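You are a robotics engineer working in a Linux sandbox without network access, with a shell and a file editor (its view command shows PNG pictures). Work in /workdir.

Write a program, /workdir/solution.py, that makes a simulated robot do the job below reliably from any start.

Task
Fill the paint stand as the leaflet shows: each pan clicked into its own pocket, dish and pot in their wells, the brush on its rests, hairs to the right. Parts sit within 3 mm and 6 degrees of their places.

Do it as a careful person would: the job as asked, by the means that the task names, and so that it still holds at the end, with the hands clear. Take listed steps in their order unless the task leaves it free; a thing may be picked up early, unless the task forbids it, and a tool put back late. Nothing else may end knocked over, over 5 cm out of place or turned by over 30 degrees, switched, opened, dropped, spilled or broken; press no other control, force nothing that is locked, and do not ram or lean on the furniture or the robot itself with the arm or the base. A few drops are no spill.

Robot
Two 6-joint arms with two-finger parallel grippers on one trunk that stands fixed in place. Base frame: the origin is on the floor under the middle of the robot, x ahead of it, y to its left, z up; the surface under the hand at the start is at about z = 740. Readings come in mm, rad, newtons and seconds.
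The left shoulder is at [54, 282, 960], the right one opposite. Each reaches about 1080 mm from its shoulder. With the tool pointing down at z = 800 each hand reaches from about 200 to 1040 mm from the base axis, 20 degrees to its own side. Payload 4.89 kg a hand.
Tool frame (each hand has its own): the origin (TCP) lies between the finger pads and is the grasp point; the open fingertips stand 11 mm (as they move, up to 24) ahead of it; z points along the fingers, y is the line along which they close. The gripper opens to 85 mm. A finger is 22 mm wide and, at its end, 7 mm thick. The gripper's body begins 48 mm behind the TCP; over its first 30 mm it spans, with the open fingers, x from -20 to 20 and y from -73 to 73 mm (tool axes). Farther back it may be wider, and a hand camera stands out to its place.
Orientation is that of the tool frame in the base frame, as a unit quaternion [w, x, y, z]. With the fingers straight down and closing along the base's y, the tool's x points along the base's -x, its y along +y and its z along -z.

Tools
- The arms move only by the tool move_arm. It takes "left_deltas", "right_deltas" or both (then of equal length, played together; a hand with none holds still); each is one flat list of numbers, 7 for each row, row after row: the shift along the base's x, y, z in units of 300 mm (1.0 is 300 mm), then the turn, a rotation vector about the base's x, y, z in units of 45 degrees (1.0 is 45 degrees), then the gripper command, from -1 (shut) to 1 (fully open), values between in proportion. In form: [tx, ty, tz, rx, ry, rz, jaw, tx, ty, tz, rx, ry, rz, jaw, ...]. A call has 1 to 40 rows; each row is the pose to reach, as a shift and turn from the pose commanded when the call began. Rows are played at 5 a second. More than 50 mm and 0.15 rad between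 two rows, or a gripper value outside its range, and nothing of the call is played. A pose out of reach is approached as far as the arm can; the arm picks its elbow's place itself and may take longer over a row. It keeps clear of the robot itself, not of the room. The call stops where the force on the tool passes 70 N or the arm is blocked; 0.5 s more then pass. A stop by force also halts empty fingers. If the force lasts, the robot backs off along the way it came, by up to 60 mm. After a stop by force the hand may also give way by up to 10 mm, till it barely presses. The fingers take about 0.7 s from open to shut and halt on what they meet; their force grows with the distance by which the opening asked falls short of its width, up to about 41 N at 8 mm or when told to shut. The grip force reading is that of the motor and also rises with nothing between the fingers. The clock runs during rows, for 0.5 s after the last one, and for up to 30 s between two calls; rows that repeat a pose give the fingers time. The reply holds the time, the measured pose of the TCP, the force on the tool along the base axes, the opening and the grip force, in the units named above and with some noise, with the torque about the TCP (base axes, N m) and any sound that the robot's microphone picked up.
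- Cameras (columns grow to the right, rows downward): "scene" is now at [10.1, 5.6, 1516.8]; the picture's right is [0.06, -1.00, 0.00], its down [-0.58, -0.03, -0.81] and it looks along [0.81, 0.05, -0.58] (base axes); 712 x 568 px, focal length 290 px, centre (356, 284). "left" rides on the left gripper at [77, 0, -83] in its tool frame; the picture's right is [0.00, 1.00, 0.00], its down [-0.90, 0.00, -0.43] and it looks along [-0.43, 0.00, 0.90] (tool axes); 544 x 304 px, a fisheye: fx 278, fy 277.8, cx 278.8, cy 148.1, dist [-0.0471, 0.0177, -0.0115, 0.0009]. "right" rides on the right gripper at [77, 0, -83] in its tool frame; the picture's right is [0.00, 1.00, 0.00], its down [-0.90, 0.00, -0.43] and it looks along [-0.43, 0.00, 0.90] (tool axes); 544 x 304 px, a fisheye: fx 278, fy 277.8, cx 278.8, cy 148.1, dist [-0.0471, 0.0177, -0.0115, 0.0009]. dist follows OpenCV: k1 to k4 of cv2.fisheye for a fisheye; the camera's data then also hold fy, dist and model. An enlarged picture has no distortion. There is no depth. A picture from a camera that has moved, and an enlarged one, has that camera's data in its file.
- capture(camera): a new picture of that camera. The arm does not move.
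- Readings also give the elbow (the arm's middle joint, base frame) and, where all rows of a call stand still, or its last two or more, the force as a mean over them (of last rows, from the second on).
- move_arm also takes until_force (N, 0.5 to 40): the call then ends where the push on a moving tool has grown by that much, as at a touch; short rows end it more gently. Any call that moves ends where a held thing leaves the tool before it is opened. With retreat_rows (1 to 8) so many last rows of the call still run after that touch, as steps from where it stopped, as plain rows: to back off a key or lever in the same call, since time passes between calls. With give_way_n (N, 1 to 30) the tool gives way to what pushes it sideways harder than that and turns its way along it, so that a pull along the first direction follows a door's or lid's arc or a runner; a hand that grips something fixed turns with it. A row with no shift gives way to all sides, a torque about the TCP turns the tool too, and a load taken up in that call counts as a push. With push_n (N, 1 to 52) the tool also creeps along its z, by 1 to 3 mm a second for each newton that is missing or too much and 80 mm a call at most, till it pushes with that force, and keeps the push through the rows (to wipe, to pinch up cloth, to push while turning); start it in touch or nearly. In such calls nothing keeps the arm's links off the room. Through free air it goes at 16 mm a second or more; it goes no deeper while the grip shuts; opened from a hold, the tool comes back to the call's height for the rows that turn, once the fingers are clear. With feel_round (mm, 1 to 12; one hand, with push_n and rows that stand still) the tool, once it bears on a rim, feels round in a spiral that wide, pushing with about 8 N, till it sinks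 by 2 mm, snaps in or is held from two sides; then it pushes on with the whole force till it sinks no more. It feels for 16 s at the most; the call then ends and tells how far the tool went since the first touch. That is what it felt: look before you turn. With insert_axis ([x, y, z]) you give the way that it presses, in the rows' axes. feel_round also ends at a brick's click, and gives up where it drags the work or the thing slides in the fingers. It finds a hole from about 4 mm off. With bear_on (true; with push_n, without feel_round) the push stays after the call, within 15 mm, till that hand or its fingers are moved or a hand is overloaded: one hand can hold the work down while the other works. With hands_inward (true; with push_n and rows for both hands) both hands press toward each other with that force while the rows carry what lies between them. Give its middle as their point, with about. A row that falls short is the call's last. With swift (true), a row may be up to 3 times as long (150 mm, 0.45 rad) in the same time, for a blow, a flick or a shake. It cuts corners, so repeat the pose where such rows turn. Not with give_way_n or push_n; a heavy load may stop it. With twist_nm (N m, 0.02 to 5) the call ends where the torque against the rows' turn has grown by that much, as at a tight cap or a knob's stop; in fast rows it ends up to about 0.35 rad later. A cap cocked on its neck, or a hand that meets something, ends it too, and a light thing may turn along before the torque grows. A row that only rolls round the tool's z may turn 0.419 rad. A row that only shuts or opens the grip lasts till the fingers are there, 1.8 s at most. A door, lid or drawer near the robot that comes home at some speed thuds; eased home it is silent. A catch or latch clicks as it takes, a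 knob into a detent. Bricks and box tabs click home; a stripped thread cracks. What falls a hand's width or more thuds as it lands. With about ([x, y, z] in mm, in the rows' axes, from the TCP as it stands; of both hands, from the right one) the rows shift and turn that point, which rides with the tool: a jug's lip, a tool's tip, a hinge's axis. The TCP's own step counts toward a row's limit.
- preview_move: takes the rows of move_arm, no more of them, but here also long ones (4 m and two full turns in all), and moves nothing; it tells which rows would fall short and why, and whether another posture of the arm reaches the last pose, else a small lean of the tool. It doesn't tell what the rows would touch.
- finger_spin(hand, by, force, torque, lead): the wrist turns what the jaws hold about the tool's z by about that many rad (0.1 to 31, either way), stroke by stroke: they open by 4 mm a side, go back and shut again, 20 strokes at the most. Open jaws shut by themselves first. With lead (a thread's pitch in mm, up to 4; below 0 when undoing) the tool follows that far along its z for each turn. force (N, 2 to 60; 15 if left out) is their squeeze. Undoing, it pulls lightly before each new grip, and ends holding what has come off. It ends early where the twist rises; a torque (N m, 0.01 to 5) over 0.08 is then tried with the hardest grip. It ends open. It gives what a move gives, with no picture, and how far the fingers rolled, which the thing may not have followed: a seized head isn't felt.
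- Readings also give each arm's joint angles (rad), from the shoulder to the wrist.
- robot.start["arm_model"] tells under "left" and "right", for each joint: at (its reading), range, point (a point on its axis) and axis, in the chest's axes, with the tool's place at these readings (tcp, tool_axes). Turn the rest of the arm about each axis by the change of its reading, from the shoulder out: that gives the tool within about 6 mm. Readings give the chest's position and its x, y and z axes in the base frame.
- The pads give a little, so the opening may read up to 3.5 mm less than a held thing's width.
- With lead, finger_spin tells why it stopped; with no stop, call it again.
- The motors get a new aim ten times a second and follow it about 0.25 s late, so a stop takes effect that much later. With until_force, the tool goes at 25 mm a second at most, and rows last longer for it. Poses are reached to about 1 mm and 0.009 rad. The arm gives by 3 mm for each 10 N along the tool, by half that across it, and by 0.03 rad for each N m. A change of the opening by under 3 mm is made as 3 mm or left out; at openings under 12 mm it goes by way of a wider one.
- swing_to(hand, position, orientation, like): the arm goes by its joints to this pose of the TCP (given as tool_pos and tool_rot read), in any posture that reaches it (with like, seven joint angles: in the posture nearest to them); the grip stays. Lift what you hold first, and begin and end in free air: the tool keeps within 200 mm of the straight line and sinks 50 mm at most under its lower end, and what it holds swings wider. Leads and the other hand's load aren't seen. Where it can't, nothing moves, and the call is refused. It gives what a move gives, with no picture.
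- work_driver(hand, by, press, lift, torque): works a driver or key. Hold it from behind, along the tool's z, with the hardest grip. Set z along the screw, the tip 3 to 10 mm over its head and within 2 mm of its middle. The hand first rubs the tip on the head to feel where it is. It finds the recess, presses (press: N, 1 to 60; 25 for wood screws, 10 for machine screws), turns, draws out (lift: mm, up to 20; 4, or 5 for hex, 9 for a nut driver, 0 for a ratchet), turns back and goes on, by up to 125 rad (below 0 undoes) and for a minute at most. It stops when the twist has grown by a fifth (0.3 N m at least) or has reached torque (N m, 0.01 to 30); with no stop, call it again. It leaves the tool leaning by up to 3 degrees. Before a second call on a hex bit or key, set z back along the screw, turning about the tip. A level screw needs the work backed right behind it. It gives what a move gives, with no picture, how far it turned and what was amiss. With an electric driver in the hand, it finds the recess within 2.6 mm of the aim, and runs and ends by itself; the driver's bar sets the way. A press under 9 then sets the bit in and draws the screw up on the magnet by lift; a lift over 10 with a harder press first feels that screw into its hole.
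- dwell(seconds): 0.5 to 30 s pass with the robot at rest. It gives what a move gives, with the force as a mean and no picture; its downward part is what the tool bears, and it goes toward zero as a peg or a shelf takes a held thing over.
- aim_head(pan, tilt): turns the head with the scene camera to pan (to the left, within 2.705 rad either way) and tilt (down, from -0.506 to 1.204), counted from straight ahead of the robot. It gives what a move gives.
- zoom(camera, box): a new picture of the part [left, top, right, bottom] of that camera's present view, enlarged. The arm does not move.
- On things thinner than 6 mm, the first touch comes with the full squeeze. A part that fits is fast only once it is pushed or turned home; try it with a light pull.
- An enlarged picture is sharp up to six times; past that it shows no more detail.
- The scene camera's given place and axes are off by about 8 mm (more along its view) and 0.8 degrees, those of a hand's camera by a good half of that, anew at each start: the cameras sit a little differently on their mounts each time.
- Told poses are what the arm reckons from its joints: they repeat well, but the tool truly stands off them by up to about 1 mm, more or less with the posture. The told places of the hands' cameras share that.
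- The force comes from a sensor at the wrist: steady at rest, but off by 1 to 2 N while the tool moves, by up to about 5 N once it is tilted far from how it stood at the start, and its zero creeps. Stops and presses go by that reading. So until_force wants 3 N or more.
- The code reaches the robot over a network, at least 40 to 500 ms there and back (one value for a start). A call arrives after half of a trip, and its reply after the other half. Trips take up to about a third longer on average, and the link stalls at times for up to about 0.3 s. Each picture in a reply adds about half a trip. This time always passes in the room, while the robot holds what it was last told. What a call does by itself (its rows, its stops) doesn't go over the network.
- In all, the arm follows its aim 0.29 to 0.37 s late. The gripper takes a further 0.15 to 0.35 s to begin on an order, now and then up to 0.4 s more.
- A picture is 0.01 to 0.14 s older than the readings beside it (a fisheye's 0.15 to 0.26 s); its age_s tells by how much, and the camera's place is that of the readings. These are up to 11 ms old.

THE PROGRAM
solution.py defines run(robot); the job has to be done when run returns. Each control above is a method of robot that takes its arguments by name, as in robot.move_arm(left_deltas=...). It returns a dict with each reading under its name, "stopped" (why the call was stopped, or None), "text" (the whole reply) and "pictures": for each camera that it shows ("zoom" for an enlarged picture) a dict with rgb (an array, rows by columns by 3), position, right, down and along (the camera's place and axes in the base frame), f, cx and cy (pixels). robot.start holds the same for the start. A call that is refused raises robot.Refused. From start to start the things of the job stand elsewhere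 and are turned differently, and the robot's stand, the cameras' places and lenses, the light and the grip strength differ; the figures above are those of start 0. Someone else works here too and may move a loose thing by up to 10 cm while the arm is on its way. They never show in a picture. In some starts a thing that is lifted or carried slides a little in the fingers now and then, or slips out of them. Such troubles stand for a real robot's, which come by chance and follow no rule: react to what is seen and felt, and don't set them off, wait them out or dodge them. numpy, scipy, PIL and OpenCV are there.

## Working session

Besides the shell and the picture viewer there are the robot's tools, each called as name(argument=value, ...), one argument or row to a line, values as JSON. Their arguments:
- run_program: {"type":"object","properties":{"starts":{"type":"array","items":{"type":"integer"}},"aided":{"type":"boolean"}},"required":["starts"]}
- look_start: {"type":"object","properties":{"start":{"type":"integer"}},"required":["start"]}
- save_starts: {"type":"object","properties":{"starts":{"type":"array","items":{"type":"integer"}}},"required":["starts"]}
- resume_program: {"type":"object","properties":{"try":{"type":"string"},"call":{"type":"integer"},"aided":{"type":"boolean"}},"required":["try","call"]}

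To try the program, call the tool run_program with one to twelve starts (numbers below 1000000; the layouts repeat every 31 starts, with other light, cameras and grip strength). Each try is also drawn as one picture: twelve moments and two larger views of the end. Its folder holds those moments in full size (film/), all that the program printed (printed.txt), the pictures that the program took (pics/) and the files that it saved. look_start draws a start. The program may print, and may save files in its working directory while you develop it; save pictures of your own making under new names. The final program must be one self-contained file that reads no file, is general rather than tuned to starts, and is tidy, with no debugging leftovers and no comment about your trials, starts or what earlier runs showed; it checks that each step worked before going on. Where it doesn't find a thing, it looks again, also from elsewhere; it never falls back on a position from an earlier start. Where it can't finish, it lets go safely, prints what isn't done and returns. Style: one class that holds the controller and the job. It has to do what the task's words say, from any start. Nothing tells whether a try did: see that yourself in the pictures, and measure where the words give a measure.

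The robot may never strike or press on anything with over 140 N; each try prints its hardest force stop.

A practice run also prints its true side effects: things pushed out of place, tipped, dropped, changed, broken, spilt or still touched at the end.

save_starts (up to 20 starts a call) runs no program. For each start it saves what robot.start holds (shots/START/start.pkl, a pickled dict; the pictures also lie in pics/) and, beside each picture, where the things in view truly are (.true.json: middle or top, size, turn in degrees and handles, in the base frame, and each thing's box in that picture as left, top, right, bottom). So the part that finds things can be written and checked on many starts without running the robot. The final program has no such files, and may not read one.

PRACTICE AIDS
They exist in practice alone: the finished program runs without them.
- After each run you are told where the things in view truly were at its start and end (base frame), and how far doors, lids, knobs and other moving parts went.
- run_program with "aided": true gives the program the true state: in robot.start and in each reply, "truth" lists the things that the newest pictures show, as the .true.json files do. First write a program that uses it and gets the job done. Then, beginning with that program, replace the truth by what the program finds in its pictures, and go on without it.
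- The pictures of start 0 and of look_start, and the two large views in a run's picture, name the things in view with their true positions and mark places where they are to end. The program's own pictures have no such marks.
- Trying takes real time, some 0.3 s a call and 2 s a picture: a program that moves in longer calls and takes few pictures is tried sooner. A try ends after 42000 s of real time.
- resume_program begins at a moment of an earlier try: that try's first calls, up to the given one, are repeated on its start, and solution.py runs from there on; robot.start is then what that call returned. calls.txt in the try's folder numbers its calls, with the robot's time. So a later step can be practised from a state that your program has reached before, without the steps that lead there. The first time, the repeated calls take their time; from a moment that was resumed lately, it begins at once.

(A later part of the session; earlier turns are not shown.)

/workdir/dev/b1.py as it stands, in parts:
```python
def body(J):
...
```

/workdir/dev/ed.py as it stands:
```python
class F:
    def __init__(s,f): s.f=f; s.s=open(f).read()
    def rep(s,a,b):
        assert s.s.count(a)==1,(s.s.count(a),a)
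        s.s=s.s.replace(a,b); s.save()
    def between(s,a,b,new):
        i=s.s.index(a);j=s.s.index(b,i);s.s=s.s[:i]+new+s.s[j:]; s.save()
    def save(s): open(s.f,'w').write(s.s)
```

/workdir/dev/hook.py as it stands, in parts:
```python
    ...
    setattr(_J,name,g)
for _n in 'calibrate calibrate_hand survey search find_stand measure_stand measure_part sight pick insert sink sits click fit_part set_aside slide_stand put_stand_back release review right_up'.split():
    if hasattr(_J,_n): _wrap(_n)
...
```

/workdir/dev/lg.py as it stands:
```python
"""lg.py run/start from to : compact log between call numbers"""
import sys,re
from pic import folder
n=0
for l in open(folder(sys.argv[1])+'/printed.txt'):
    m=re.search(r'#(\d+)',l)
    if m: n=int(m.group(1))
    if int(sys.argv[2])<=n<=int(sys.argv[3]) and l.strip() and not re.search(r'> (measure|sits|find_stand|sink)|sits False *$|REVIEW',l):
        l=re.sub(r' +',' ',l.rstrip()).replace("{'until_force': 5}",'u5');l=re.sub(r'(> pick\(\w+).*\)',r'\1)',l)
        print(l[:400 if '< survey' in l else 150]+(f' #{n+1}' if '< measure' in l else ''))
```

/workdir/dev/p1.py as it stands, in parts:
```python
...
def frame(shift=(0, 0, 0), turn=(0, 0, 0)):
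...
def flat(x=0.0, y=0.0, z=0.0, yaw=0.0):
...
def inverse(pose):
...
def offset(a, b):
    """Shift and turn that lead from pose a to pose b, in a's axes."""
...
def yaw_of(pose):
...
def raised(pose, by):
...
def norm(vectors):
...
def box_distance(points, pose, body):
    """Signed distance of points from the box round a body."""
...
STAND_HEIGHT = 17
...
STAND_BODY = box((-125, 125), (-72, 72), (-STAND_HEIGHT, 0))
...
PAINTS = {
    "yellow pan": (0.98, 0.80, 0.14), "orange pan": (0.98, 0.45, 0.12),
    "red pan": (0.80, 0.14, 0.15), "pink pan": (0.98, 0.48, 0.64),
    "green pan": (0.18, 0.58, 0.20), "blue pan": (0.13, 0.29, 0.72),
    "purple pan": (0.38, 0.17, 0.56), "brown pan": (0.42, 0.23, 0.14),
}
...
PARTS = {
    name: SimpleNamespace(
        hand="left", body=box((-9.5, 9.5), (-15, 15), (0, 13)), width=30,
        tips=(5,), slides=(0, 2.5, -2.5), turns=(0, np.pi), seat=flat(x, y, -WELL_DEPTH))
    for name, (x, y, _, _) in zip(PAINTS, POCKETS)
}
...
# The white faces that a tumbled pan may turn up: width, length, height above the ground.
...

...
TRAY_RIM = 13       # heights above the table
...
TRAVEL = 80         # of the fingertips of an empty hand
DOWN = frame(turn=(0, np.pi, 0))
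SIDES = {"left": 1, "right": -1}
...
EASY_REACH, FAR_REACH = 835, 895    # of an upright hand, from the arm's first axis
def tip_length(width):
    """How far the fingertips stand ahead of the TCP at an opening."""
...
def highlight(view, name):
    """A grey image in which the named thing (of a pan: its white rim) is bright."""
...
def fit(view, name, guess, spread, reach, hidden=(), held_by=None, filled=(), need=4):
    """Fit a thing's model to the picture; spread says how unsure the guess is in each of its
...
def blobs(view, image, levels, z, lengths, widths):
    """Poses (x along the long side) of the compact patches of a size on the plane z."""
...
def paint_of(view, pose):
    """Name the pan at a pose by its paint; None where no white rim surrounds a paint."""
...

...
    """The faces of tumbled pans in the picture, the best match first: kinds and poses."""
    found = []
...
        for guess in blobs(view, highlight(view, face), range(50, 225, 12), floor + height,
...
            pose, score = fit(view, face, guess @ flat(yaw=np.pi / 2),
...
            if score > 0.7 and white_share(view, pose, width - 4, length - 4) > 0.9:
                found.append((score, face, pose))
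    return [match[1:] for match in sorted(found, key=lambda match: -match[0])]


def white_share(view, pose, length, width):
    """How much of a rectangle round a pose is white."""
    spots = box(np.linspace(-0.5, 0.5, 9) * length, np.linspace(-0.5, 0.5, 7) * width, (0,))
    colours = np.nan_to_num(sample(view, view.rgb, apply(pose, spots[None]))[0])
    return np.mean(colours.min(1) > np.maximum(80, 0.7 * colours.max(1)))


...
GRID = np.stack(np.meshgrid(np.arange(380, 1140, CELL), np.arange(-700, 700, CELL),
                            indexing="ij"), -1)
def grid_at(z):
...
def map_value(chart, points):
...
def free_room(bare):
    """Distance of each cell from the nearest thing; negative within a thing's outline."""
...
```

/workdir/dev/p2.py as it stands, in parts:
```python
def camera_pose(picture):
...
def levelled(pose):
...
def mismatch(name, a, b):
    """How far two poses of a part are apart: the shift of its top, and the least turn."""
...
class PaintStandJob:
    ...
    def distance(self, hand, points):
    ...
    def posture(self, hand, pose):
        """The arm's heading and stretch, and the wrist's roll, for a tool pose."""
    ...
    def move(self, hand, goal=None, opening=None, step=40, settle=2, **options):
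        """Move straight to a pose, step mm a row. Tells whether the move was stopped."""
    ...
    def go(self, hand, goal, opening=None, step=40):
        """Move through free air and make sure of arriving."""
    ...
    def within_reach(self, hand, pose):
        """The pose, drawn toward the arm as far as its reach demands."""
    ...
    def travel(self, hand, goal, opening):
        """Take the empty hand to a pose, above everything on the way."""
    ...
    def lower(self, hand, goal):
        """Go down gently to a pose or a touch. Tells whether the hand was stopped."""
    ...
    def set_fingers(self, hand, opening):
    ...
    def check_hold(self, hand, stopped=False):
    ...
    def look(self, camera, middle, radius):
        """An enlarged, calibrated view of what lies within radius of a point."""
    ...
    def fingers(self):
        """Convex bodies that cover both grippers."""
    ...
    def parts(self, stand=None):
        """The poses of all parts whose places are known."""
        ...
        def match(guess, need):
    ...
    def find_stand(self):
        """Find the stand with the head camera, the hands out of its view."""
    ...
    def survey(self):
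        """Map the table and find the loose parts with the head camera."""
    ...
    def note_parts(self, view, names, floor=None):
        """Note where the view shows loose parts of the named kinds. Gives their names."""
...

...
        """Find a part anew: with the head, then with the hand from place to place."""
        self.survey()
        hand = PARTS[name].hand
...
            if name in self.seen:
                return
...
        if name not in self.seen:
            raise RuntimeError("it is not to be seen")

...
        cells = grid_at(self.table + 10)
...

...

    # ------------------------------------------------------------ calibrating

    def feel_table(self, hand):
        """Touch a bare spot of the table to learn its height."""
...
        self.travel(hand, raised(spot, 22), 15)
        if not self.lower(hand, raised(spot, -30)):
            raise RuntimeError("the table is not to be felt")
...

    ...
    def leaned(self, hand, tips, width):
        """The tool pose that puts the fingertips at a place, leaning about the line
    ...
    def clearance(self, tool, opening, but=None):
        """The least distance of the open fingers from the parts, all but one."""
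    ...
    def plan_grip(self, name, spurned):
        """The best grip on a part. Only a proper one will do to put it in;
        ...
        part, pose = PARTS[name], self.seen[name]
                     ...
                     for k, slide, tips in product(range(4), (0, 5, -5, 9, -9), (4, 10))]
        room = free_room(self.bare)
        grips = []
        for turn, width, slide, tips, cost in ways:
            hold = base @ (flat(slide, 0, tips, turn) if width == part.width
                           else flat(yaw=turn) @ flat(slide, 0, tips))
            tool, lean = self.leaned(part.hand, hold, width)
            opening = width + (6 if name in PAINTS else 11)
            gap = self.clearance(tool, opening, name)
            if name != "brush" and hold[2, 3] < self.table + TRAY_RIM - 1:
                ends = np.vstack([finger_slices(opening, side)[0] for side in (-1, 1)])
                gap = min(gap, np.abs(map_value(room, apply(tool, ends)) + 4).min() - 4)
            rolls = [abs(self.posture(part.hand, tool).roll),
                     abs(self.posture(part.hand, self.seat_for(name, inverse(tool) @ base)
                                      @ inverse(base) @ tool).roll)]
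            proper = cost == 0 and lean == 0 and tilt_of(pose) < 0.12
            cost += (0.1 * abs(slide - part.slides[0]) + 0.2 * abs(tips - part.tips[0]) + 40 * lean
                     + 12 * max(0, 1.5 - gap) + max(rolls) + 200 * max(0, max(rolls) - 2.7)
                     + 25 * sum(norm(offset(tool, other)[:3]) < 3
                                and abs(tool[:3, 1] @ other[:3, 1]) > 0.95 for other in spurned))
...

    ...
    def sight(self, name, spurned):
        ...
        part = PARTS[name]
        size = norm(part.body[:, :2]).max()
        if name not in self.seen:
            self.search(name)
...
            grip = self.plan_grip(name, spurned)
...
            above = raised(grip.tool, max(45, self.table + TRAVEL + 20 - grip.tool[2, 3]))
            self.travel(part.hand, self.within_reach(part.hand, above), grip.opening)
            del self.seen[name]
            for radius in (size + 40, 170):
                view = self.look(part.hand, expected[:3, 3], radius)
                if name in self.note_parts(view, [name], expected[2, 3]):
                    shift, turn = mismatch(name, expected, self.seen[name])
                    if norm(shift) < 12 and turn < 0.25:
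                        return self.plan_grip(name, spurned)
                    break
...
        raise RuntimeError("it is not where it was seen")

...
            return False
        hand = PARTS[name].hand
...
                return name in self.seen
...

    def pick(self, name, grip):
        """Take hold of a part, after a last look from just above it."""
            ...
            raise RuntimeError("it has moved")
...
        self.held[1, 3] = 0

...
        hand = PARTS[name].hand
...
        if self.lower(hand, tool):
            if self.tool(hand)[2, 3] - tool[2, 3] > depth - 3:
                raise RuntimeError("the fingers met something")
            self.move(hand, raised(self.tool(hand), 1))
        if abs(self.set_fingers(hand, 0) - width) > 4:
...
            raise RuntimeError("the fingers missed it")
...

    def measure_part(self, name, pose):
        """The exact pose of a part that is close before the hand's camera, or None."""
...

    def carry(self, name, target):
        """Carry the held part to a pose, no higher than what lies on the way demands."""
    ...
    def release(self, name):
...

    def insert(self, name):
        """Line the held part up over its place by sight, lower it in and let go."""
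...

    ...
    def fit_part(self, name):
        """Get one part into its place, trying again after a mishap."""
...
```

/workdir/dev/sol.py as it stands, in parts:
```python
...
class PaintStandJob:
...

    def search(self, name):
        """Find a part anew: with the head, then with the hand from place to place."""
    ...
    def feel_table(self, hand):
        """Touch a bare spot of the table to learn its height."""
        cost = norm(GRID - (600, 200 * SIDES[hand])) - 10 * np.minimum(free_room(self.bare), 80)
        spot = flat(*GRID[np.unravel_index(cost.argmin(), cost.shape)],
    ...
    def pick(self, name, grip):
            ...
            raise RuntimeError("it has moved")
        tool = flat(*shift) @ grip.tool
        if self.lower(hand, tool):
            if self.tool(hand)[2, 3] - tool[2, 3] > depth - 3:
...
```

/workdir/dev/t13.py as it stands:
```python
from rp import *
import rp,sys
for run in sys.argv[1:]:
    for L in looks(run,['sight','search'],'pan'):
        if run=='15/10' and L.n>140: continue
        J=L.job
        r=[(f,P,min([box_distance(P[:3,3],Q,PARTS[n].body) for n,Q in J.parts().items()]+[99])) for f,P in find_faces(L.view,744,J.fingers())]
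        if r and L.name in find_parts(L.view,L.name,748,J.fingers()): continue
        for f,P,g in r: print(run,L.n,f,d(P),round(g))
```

View /workdir/dev/a.png

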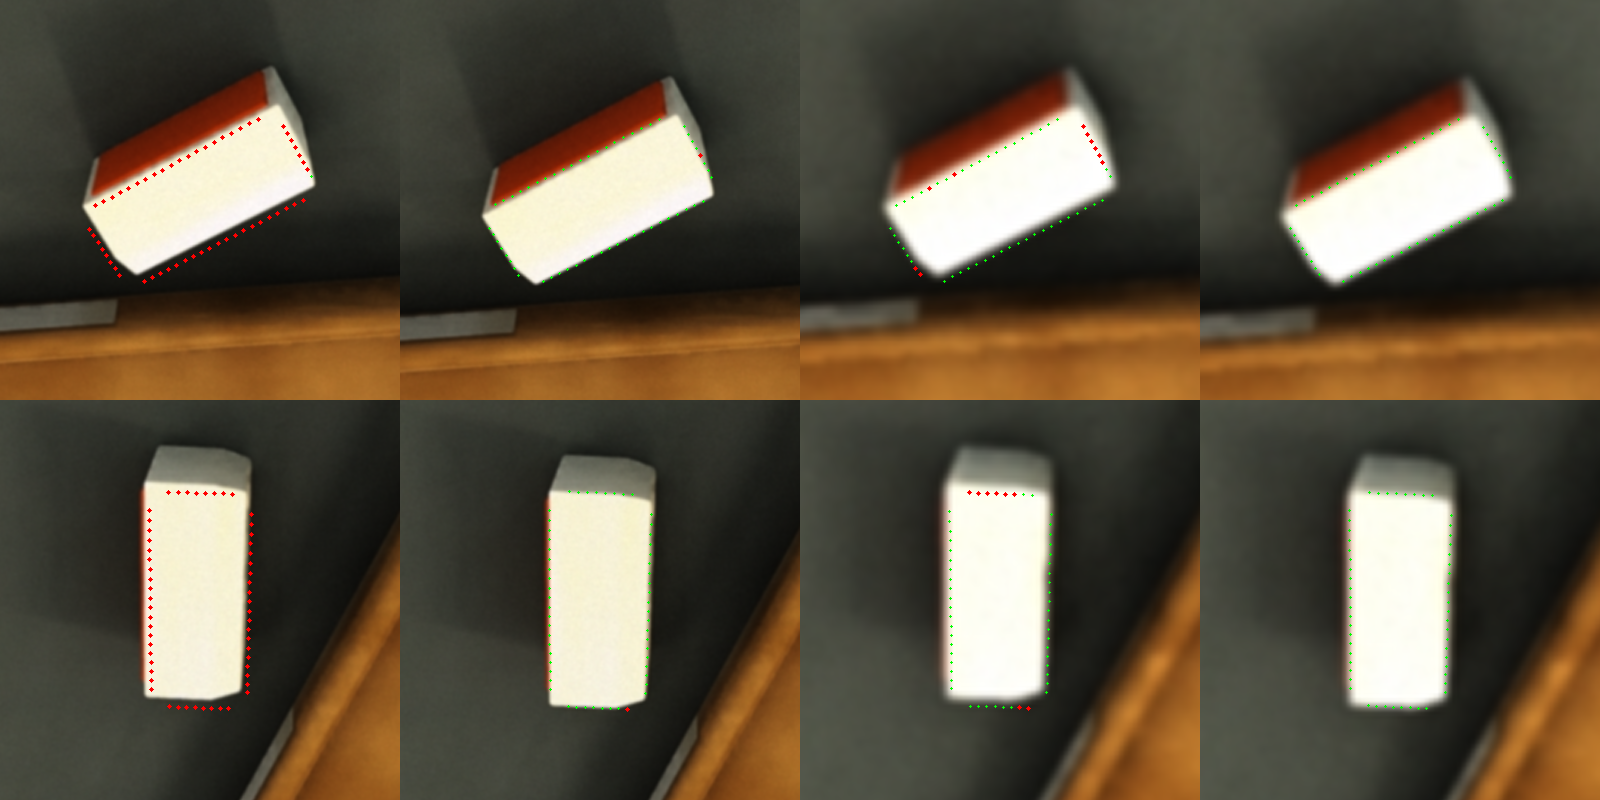

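```bash
cd /workdir/dev && grep -c roll_over p2.py; python3 - <<'E'
from ed import F
f=F('p1.py')
f.rep('''FACES = {"side": (12.5, 30, 19), "foot": (17.5, 28.5, 13), "end": (12.5, 19, 30)}''','''FACES = {"side": (13, 30, 19), "foot": (17, 28, 13), "end": (13, 19, 30)}''')
f.between("def find_faces(","def white_share",'''def find_faces(view, floors, hidden):
    """The faces of tumbled pans in the picture, the best match first: kinds and poses."""
    found = []
    for floor, (face, (width, length, height)) in product(floors, FACES.items()):
        for guess in blobs(view, highlight(view, face), range(50, 225, 12), floor + height,
                           (length - 4, length + 3), (width - 3, width + 3)):
            pose, score = fit(view, face, guess @ flat(yaw=np.pi / 2),
                              (10, 10, 3, 0.001, 0.001, 0.2), 2.5, hidden)
            if score > 0.7 and white_share(view, pose, width - 4, length - 4) > 0.9:
                found.append((score, face, pose))
    return [match[1:] for match in sorted(found, key=lambda match: -match[0])]


''')
f=F('p2.py')
f.between("    def search(self, name):","    # ------------------------------------------------------------ calibrating",'''    def search(self, name, lost_at=None):
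        """Find a part anew: with the head, then with the hand from place to place."""
        self.survey()
        hand = PARTS[name].hand
        places = [] if lost_at is None else [lost_at + (20, 0), lost_at - (60, 0)]
        places += [(x, y * SIDES[hand]) for x, y in
                   ((820, 280), (650, 280), (650, 0), (800, 0), (800, 480), (650, -220))]
        for x, y in places:
            if name in self.seen:
                return
            self.travel(hand, self.within_reach(hand, flat(x, y, self.table + 170) @ DOWN), 85)
            view = self.look(hand, (x, y, self.table), 170)
            if name not in self.note_parts(view, [name]):
                self.roll_over(name, view)
        if name not in self.seen:
            raise RuntimeError("it is not to be seen")

    def room_around(self, room, but=None):
        """A map of free room, lessened by the stand and all parts but one."""
        cells = grid_at(self.table + 10)
        return np.min([room, box_distance(cells, self.stand, STAND_BODY)]
                      + [box_distance(cells, pose, PARTS[name].body)
                         for name, pose in self.parts().items() if name != but], 0)

    def bare_spot(self, hand):
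        """A place on the table, in easy reach of a hand, with wide room all round."""
        room = self.room_around(free_room(self.bare), self.holding)
        cost = norm(GRID - (590, 280 * SIDES[hand])) - 10 * np.minimum(room, 90)
        return flat(*GRID[np.unravel_index(cost.argmin(), cost.shape)], self.table)

''')
f.between("        cost = norm(GRID - (600, 200 * SIDES[hand]))","        self.travel(hand, raised(spot, 22), 15)","""        spot = raised(self.bare_spot(hand), tip_length(15)) @ DOWN
""")
f.between("        size = norm(part.body[:, :2]).max()\n        for _ in range(5):","    def pick(self",'''        size = norm(part.body[:, :2]).max()
        if name not in self.seen:
            self.search(name)
        for _ in range(7):
            grip = self.plan_grip(name, spurned)
            expected = self.seen[name]
            above = raised(grip.tool, max(45, self.table + TRAVEL + 20 - grip.tool[2, 3]))
            self.travel(part.hand, self.within_reach(part.hand, above), grip.opening)
            del self.seen[name]
            for radius in (size + 40, 170):
                view = self.look(part.hand, expected[:3, 3], radius)
                if name in self.note_parts(view, [name], expected[2, 3]):
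                    shift, turn = mismatch(name, expected, self.seen[name])
                    if norm(shift) < 12 and turn < 0.25:
                        return self.plan_grip(name, spurned)
                    break
            if name not in self.seen and not self.roll_over(name, view):
                self.search(name, expected[:2, 3])
        raise RuntimeError("it is not where it was seen")

    def roll_over(self, name, view):
        """If the view shows a tumbled pan, roll it by a quarter turn on a bare spot.
        It always rolls the same way, so that it stands after three turns at most."""
        if name not in PAINTS:
            return False
        hand = PARTS[name].hand
        for height in (45, 20, 6):
            faces = [(face, pose) for face, pose in
                     find_faces(view, (self.table + 2, self.table + STAND_HEIGHT), self.fingers())
                     if all(box_distance(pose[:3, 3], place, PARTS[other].body) > 6
                            for other, place in self.parts().items())]
            if name in self.seen or not faces:
                return name in self.seen
            face, pose = faces[0]
            _, width, depth = FACES[face]
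            grips = [self.leaned(hand, pose @ flat(slide, 0, -9, turn), width)
                     for slide, turn in product((0, 6, -6), (0, np.pi))]
            tool, _ = min(grips, key=lambda grip: 40 * grip[1] - min(2, self.clearance(grip[0], width + 8))
                          + 0.2 * round(abs(self.posture(hand, grip[0]).roll)))
            self.travel(hand, self.within_reach(hand, raised(tool, 9 + height)), width + 8)
            view = self.look(hand, pose[:3, 3], 130)
            self.note_parts(view, [name], pose[2, 3] - depth)
        self.grasp(name, tool, width, 9)
        self.held = inverse(tool) @ flat(*pose[:2, 3], pose[2, 3] - depth, yaw_of(tool @ DOWN))
        spot = self.bare_spot(hand)
        self.carry(name, raised(spot, 30))
        leaning = spot @ frame(turn=(0, np.radians(66), 0)) @ flat(z=tip_length(width)) @ DOWN
        self.go(hand, raised(leaning, 35))
        self.check_hold(hand, self.lower(hand, leaning))
        self.release(name)
        self.seen[name] = spot
        return True

''')
f.between("        tool = flat(*shift) @ grip.tool\n","    def measure_part(",'''        self.grasp(name, flat(*shift) @ grip.tool, grip.width, depth)
        self.held = inverse(self.tool(hand)) @ fresh
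        self.held[1, 3] = 0

    def grasp(self, name, tool, width, depth):
        """Lower the fingers round a part, depth below its top, and shut them."""
        hand = PARTS[name].hand
        opening = self.opening[hand]
        if self.lower(hand, tool):
            if self.tool(hand)[2, 3] - tool[2, 3] > depth - 3:
                raise RuntimeError("the fingers met something")
            self.move(hand, raised(self.tool(hand), 1))
        if abs(self.set_fingers(hand, 0) - width) > 4:
            self.set_fingers(hand, opening)
            raise RuntimeError("the fingers missed it")
        self.holding = name

''')
f.between("        cells = grid_at(self.table + 10)\n        room = free_room(self.bare)\n        away","    def insert(self",'''        room = free_room(self.bare)
        away = norm(GRID - pose[:2, 3])
        if name in PAINTS and map_value(room, pose[None, :3, 3]) < 0:
            room = np.where(away < 60, np.abs(room + 4) - 4, room)      # in its tray will do, too
        lack = norm(part.body[:, :2]).max() + 14 - self.room_around(room, name)
        cost = (away + 30 * np.maximum(0, lack)
                + 30 * np.maximum(0, self.distance(part.hand, GRID) - FAR_REACH + 10))
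        for _ in range(3):
            spot = GRID[np.unravel_index(cost.argmin(), cost.shape)]
            target = flat(*spot, self.table - part.body[:, 2].min(), yaw_of(pose))
            self.carry(name, raised(target, TRAY_RIM + 8))
            self.check_hold(part.hand, self.lower(part.hand, raised(target, -6) @ inverse(self.held)))
            if (self.tool(part.hand) @ self.held)[2, 3] - target[2, 3] < 6:
                break
            cost += 500 * (norm(GRID - spot) < 45)      # something is in the way here
        self.release(name)

''')
E
cat mkres.py build.sh; ls body* 2>/dev/null; python3 t13.py 15/10 15/6 14/4
```

```text
0
"""mkres.py run call body.py -> x_res.py : resume harness with embedded job state (from the look log or snapshot at/before call)"""
import sys,glob,pickle,base64,zlib
from pic import folder
R=folder(sys.argv[1]);n=int(sys.argv[2])
S=pickle.load(open(R+'/state.pkl','rb'));k=max((k for k in S if k[0]<=n),key=lambda k:k[0]);print('state',k)
b=base64.b64encode(zlib.compress(pickle.dumps(S[k]))).decode()
open('x_res.py','w').write(f'''
import base64,zlib
def run(robot):
    start=robot.start
    J=PaintStandJob.__new__(PaintStandJob);J.__dict__.update(pickle.loads(zlib.decompress(base64.b64decode("{b}"))))
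    J.robot=robot;J.readings=dict(start);J.readings.update(robot.dwell(seconds=.5))
    J.lenses={{c:robot.capture(camera=c)['pictures'][c] for c in('scene','left','right')}}
    start.update({{k:v for k,v in J.readings.items() if k not in start and k!='heard'}})
    J.aim={{h:J.tool(h)[:3,3] for h in SIDES}}
    try: body(J)
    except Exception:
        import traceback; print(traceback.format_exc()[-1500:])
    finally: pickle.dump(_looks,open('looks.pkl','wb')); pickle.dump(_st.snap,open('state.pkl','wb'))
    print(' '*2500)
'''+open(sys.argv[3]).read())
#!/bin/bash
cd /workdir/dev; cat p1.py p2.py > sol.py
if [ "$1" = dev ]; then cat sol.py hook.py $2 > ../solution.py; else cp sol.py ../solution.py; fi
python3 -c "import runpy;runpy.run_path('../solution.py')"; wc -l ../solution.py; dateTraceback (most recent call last):
  File "/workdir/dev/t13.py", line 7, in <module>
    r=[(f,P,min([box_distance(P[:3,3],Q,PARTS[n].body) for n,Q in J.parts().items()]+[99])) for f,P in find_faces(L.view,744,J.fingers())]
                                                                                                       ~~~~~~~~~~^^^^^^^^^^^^^^^^^^^^^^^^
  File "<string>", line 430, in find_faces
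TypeError: 'int' object is not iterable
```

```bash
cd /workdir/dev && sed -i 's/find_faces(L.view,744,/find_faces(L.view,(742,757),/' t13.py && python3 t13.py 15/10 15/6 14/4 | head -20
cat > body.py <<'E'
def body(J):
    known=levelled(J.stand); del J.mounts['scene']; J.find_stand()
    head=camera_pose(J.lenses['scene']); J.mounts['scene']=inverse(head)@known@inverse(J.stand)@head; J.stand=known
    print('MOUNT',offset(np.eye(4),J.mounts['scene']))
    keep=J.seen['orange pan']; J.survey(); J.seen['orange pan']=keep
    J.fit_part('orange pan')
E
sed -i 's/review right_up/review roll_over/' hook.py; python3 mkres.py 15/10 111 body.py && ./build.sh dev x_res.py
```

```text
15/10 113 side [716.62 379.51 759.09] yaw -165.6 tilt 0.0 69
15/10 113 side [713.59 380.77 766.95] yaw -165.6 tilt 0.0 73
15/10 114 side [715.65 380.13 762.14] yaw -165.4 tilt 0.0 71
15/10 114 side [714.16 380.64 766.09] yaw -165.3 tilt 0.0 72
15/10 124 side [715.82 390.66 781.88] yaw -165.6 tilt 0.0 94
15/10 124 side [717.06 379.45 757.59] yaw -165.5 tilt 0.0 84
15/10 125 side [717.25 379.99 759.29] yaw -165.5 tilt 0.0 84
15/10 125 side [716.08 389.39 778.7 ] yaw -165.6 tilt 0.0 93
15/10 135 side [715.97 390.43 781.87] yaw -165.7 tilt 0.0 94
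15/10 135 side [717.17 379.29 757.76] yaw -165.6 tilt 0.0 84
15/10 136 side [717.33 379.93 759.51] yaw -165.4 tilt 0.0 84
15/10 136 side [716.19 389.16 778.61] yaw -165.5 tilt 0.0 92
state (111, 'sight')
1431 ../solution.py
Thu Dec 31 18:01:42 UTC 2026
```

resume_program(
  try="015_start10",
  call=111,
)

```text
start 10: the program ran to its end; ended at 274 s after 59 calls; force stops 0; side effects: none; picture: runs/016_start10/film.png
truly, at the start (base frame, mm): wooden paint stand middle [808.0, 36.0, 754.0], turned 20.0 degrees; enamel mixing dish middle [863.0, -209.0, 753.0], turned -75.0 degrees; enamel water pot middle [888.0, -306.0, 770.0], turned -79.0 degrees; red mop brush middle [766.0, -281.0, 759.0], turned -79.0 degrees; yellow paint pan middle [836.0, 250.0, 750.0], turned -99.0 degrees; orange paint pan middle [779.0, 360.0, 750.0], turned 166.0 degrees; red paint pan middle [938.0, 292.0, 750.0], turned 0.0 degrees; pink paint pan middle [790.0, 278.0, 750.0], turned -77.0 degrees; green paint pan middle [826.0, 365.0, 750.0], turned 57.0 degrees; blue paint pan middle [902.0, 226.0, 750.0], turned -19.0 degrees; purple paint pan middle [780.0, 318.0, 750.0], turned -105.0 degrees; brown paint pan middle [897.0, 317.0, 750.0], turned 171.0 degrees; paint pan tray middle [845.0, 307.0, 746.0], turned -99.0 degrees; yellow t-shirt middle [829.0, 612.0, 778.0], its own corners (two of the hem, then the upper outer ends) [[772.0, 616.0, 745.0], [810.0, 610.0, 745.0], [854.0, 516.0, 745.0], [782.0, 691.0, 745.0]], the middle of its top edge [924.0, 605.0, 745.0], 20% lying open; water pot tray middle [839.0, -265.0, 750.0], turned -79.0 degrees; plywood shirt bin middle [830.0, 605.0, 765.0], turned -90.0 degrees
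truly, at the end (base frame, mm): wooden paint stand middle [696.0, -54.0, 754.0], turned 20.0 degrees; enamel mixing dish middle [863.0, -209.0, 753.0], turned -75.0 degrees; enamel water pot middle [888.0, -306.0, 770.0], turned -79.0 degrees; red mop brush middle [766.0, -281.0, 759.0], turned -79.0 degrees; yellow paint pan middle [584.0, -49.0, 759.0], turned -160.0 degrees; orange paint pan middle [608.0, -40.0, 759.0], turned -160.0 degrees; red paint pan middle [939.0, 292.0, 750.0], turned 0.0 degrees; pink paint pan middle [790.0, 278.0, 750.0], turned -77.0 degrees; green paint pan middle [827.0, 365.0, 750.0], turned 57.0 degrees; blue paint pan middle [903.0, 226.0, 750.0], turned -19.0 degrees; brown paint pan middle [898.0, 317.0, 750.0], turned 171.0 degrees; water pot tray middle [839.0, -265.0, 750.0], turned -79.0 degrees; paint pan tray middle [846.0, 307.0, 746.0], turned -99.0 degrees
```

```bash
cd /workdir/dev && grep MOUNT ../runs/016_start10/printed.txt; python3 lg.py 16/10 8 45
```

```text
MOUNT [-3.98 10.56  5.49 -0.    0.01 -0.  ]
> fit_part(orange pan) #9 t187.5
.> sight(orange pan, []) #9 t187.5
..> roll_over(orange pan, view) #12 t196.5
... #21 left u5 [716.8, 379.7, 774.4] F [-0.3, 0.4, 0.5] w 36.7
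... #27 left u5 [611.5, 279.7, 761.5] F [-0.9, 1.1, 4.6] w 30.0 STOP
...> release(orange pan) #28 t227.8
..< roll_over True
.< sight tool=[590.54 279.89 767.95] y-0.3 t0.0 width=30 opening=36 proper=True cost=0.87 seen [590.48 279.87 739.55] y179.7 t0.3
.> pick(orange) #33 t237.0
..< measure_part [590.64 280.04 740.07] y179.9 t0.2 delta [-0.15 -0.17 0.52 -0.25 0.43 0.11] #35
.. #36 left u5 [590.3, 280.2, 768.6] F [0.0, 0.5, 0.3] w 36.7
.> insert(orange pan) #37 t244.8
..< measure_stand True stand [695.49 -53.46 756.88] y20.1 t0.1 #41
..< measure_part [607.46 -39.63 771.07] y-160.0 t0.4 delta [-0.02 -0.64 -0. -0. 0.37 -0.23] #42
... #44 left u5 [607.7, -40.7, 782.0] F [0.0, -0.1, 0.8] w 30.0 STOP
..< sink True SINK orange pan [ 0.08 -0.19 -1.41]
..> release(orange pan) #44 t256.6
```

View /workdir/runs/016_start10/film.png

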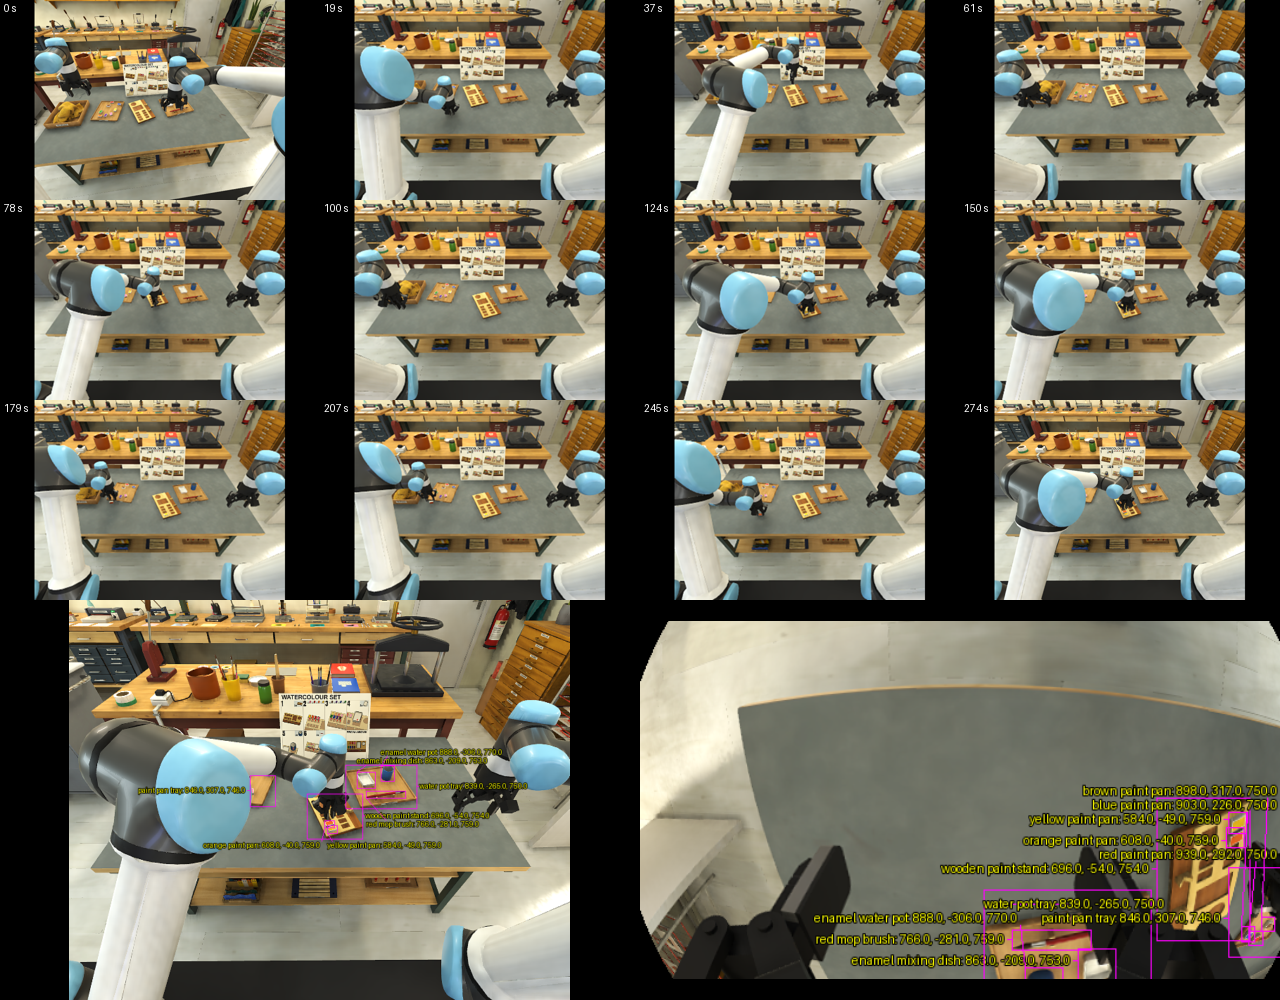

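```bash
cd /workdir/dev && python3 - <<'E'
import glob,cv2,numpy as np
fs=sorted(glob.glob('../runs/01[45]*/leaflet.png'));print(len(fs),cv2.imread(fs[0]).shape)
ims=[cv2.resize(cv2.imread(f),(520,390),interpolation=cv2.INTER_AREA) for f in fs]
cv2.imwrite('a.png',np.vstack([np.hstack(ims[i:i+3]) for i in range(0,12,3)]))
E
./build.sh dev
```

```text
12 (568, 712, 3)
1411 ../solution.py
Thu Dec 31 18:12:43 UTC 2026
```

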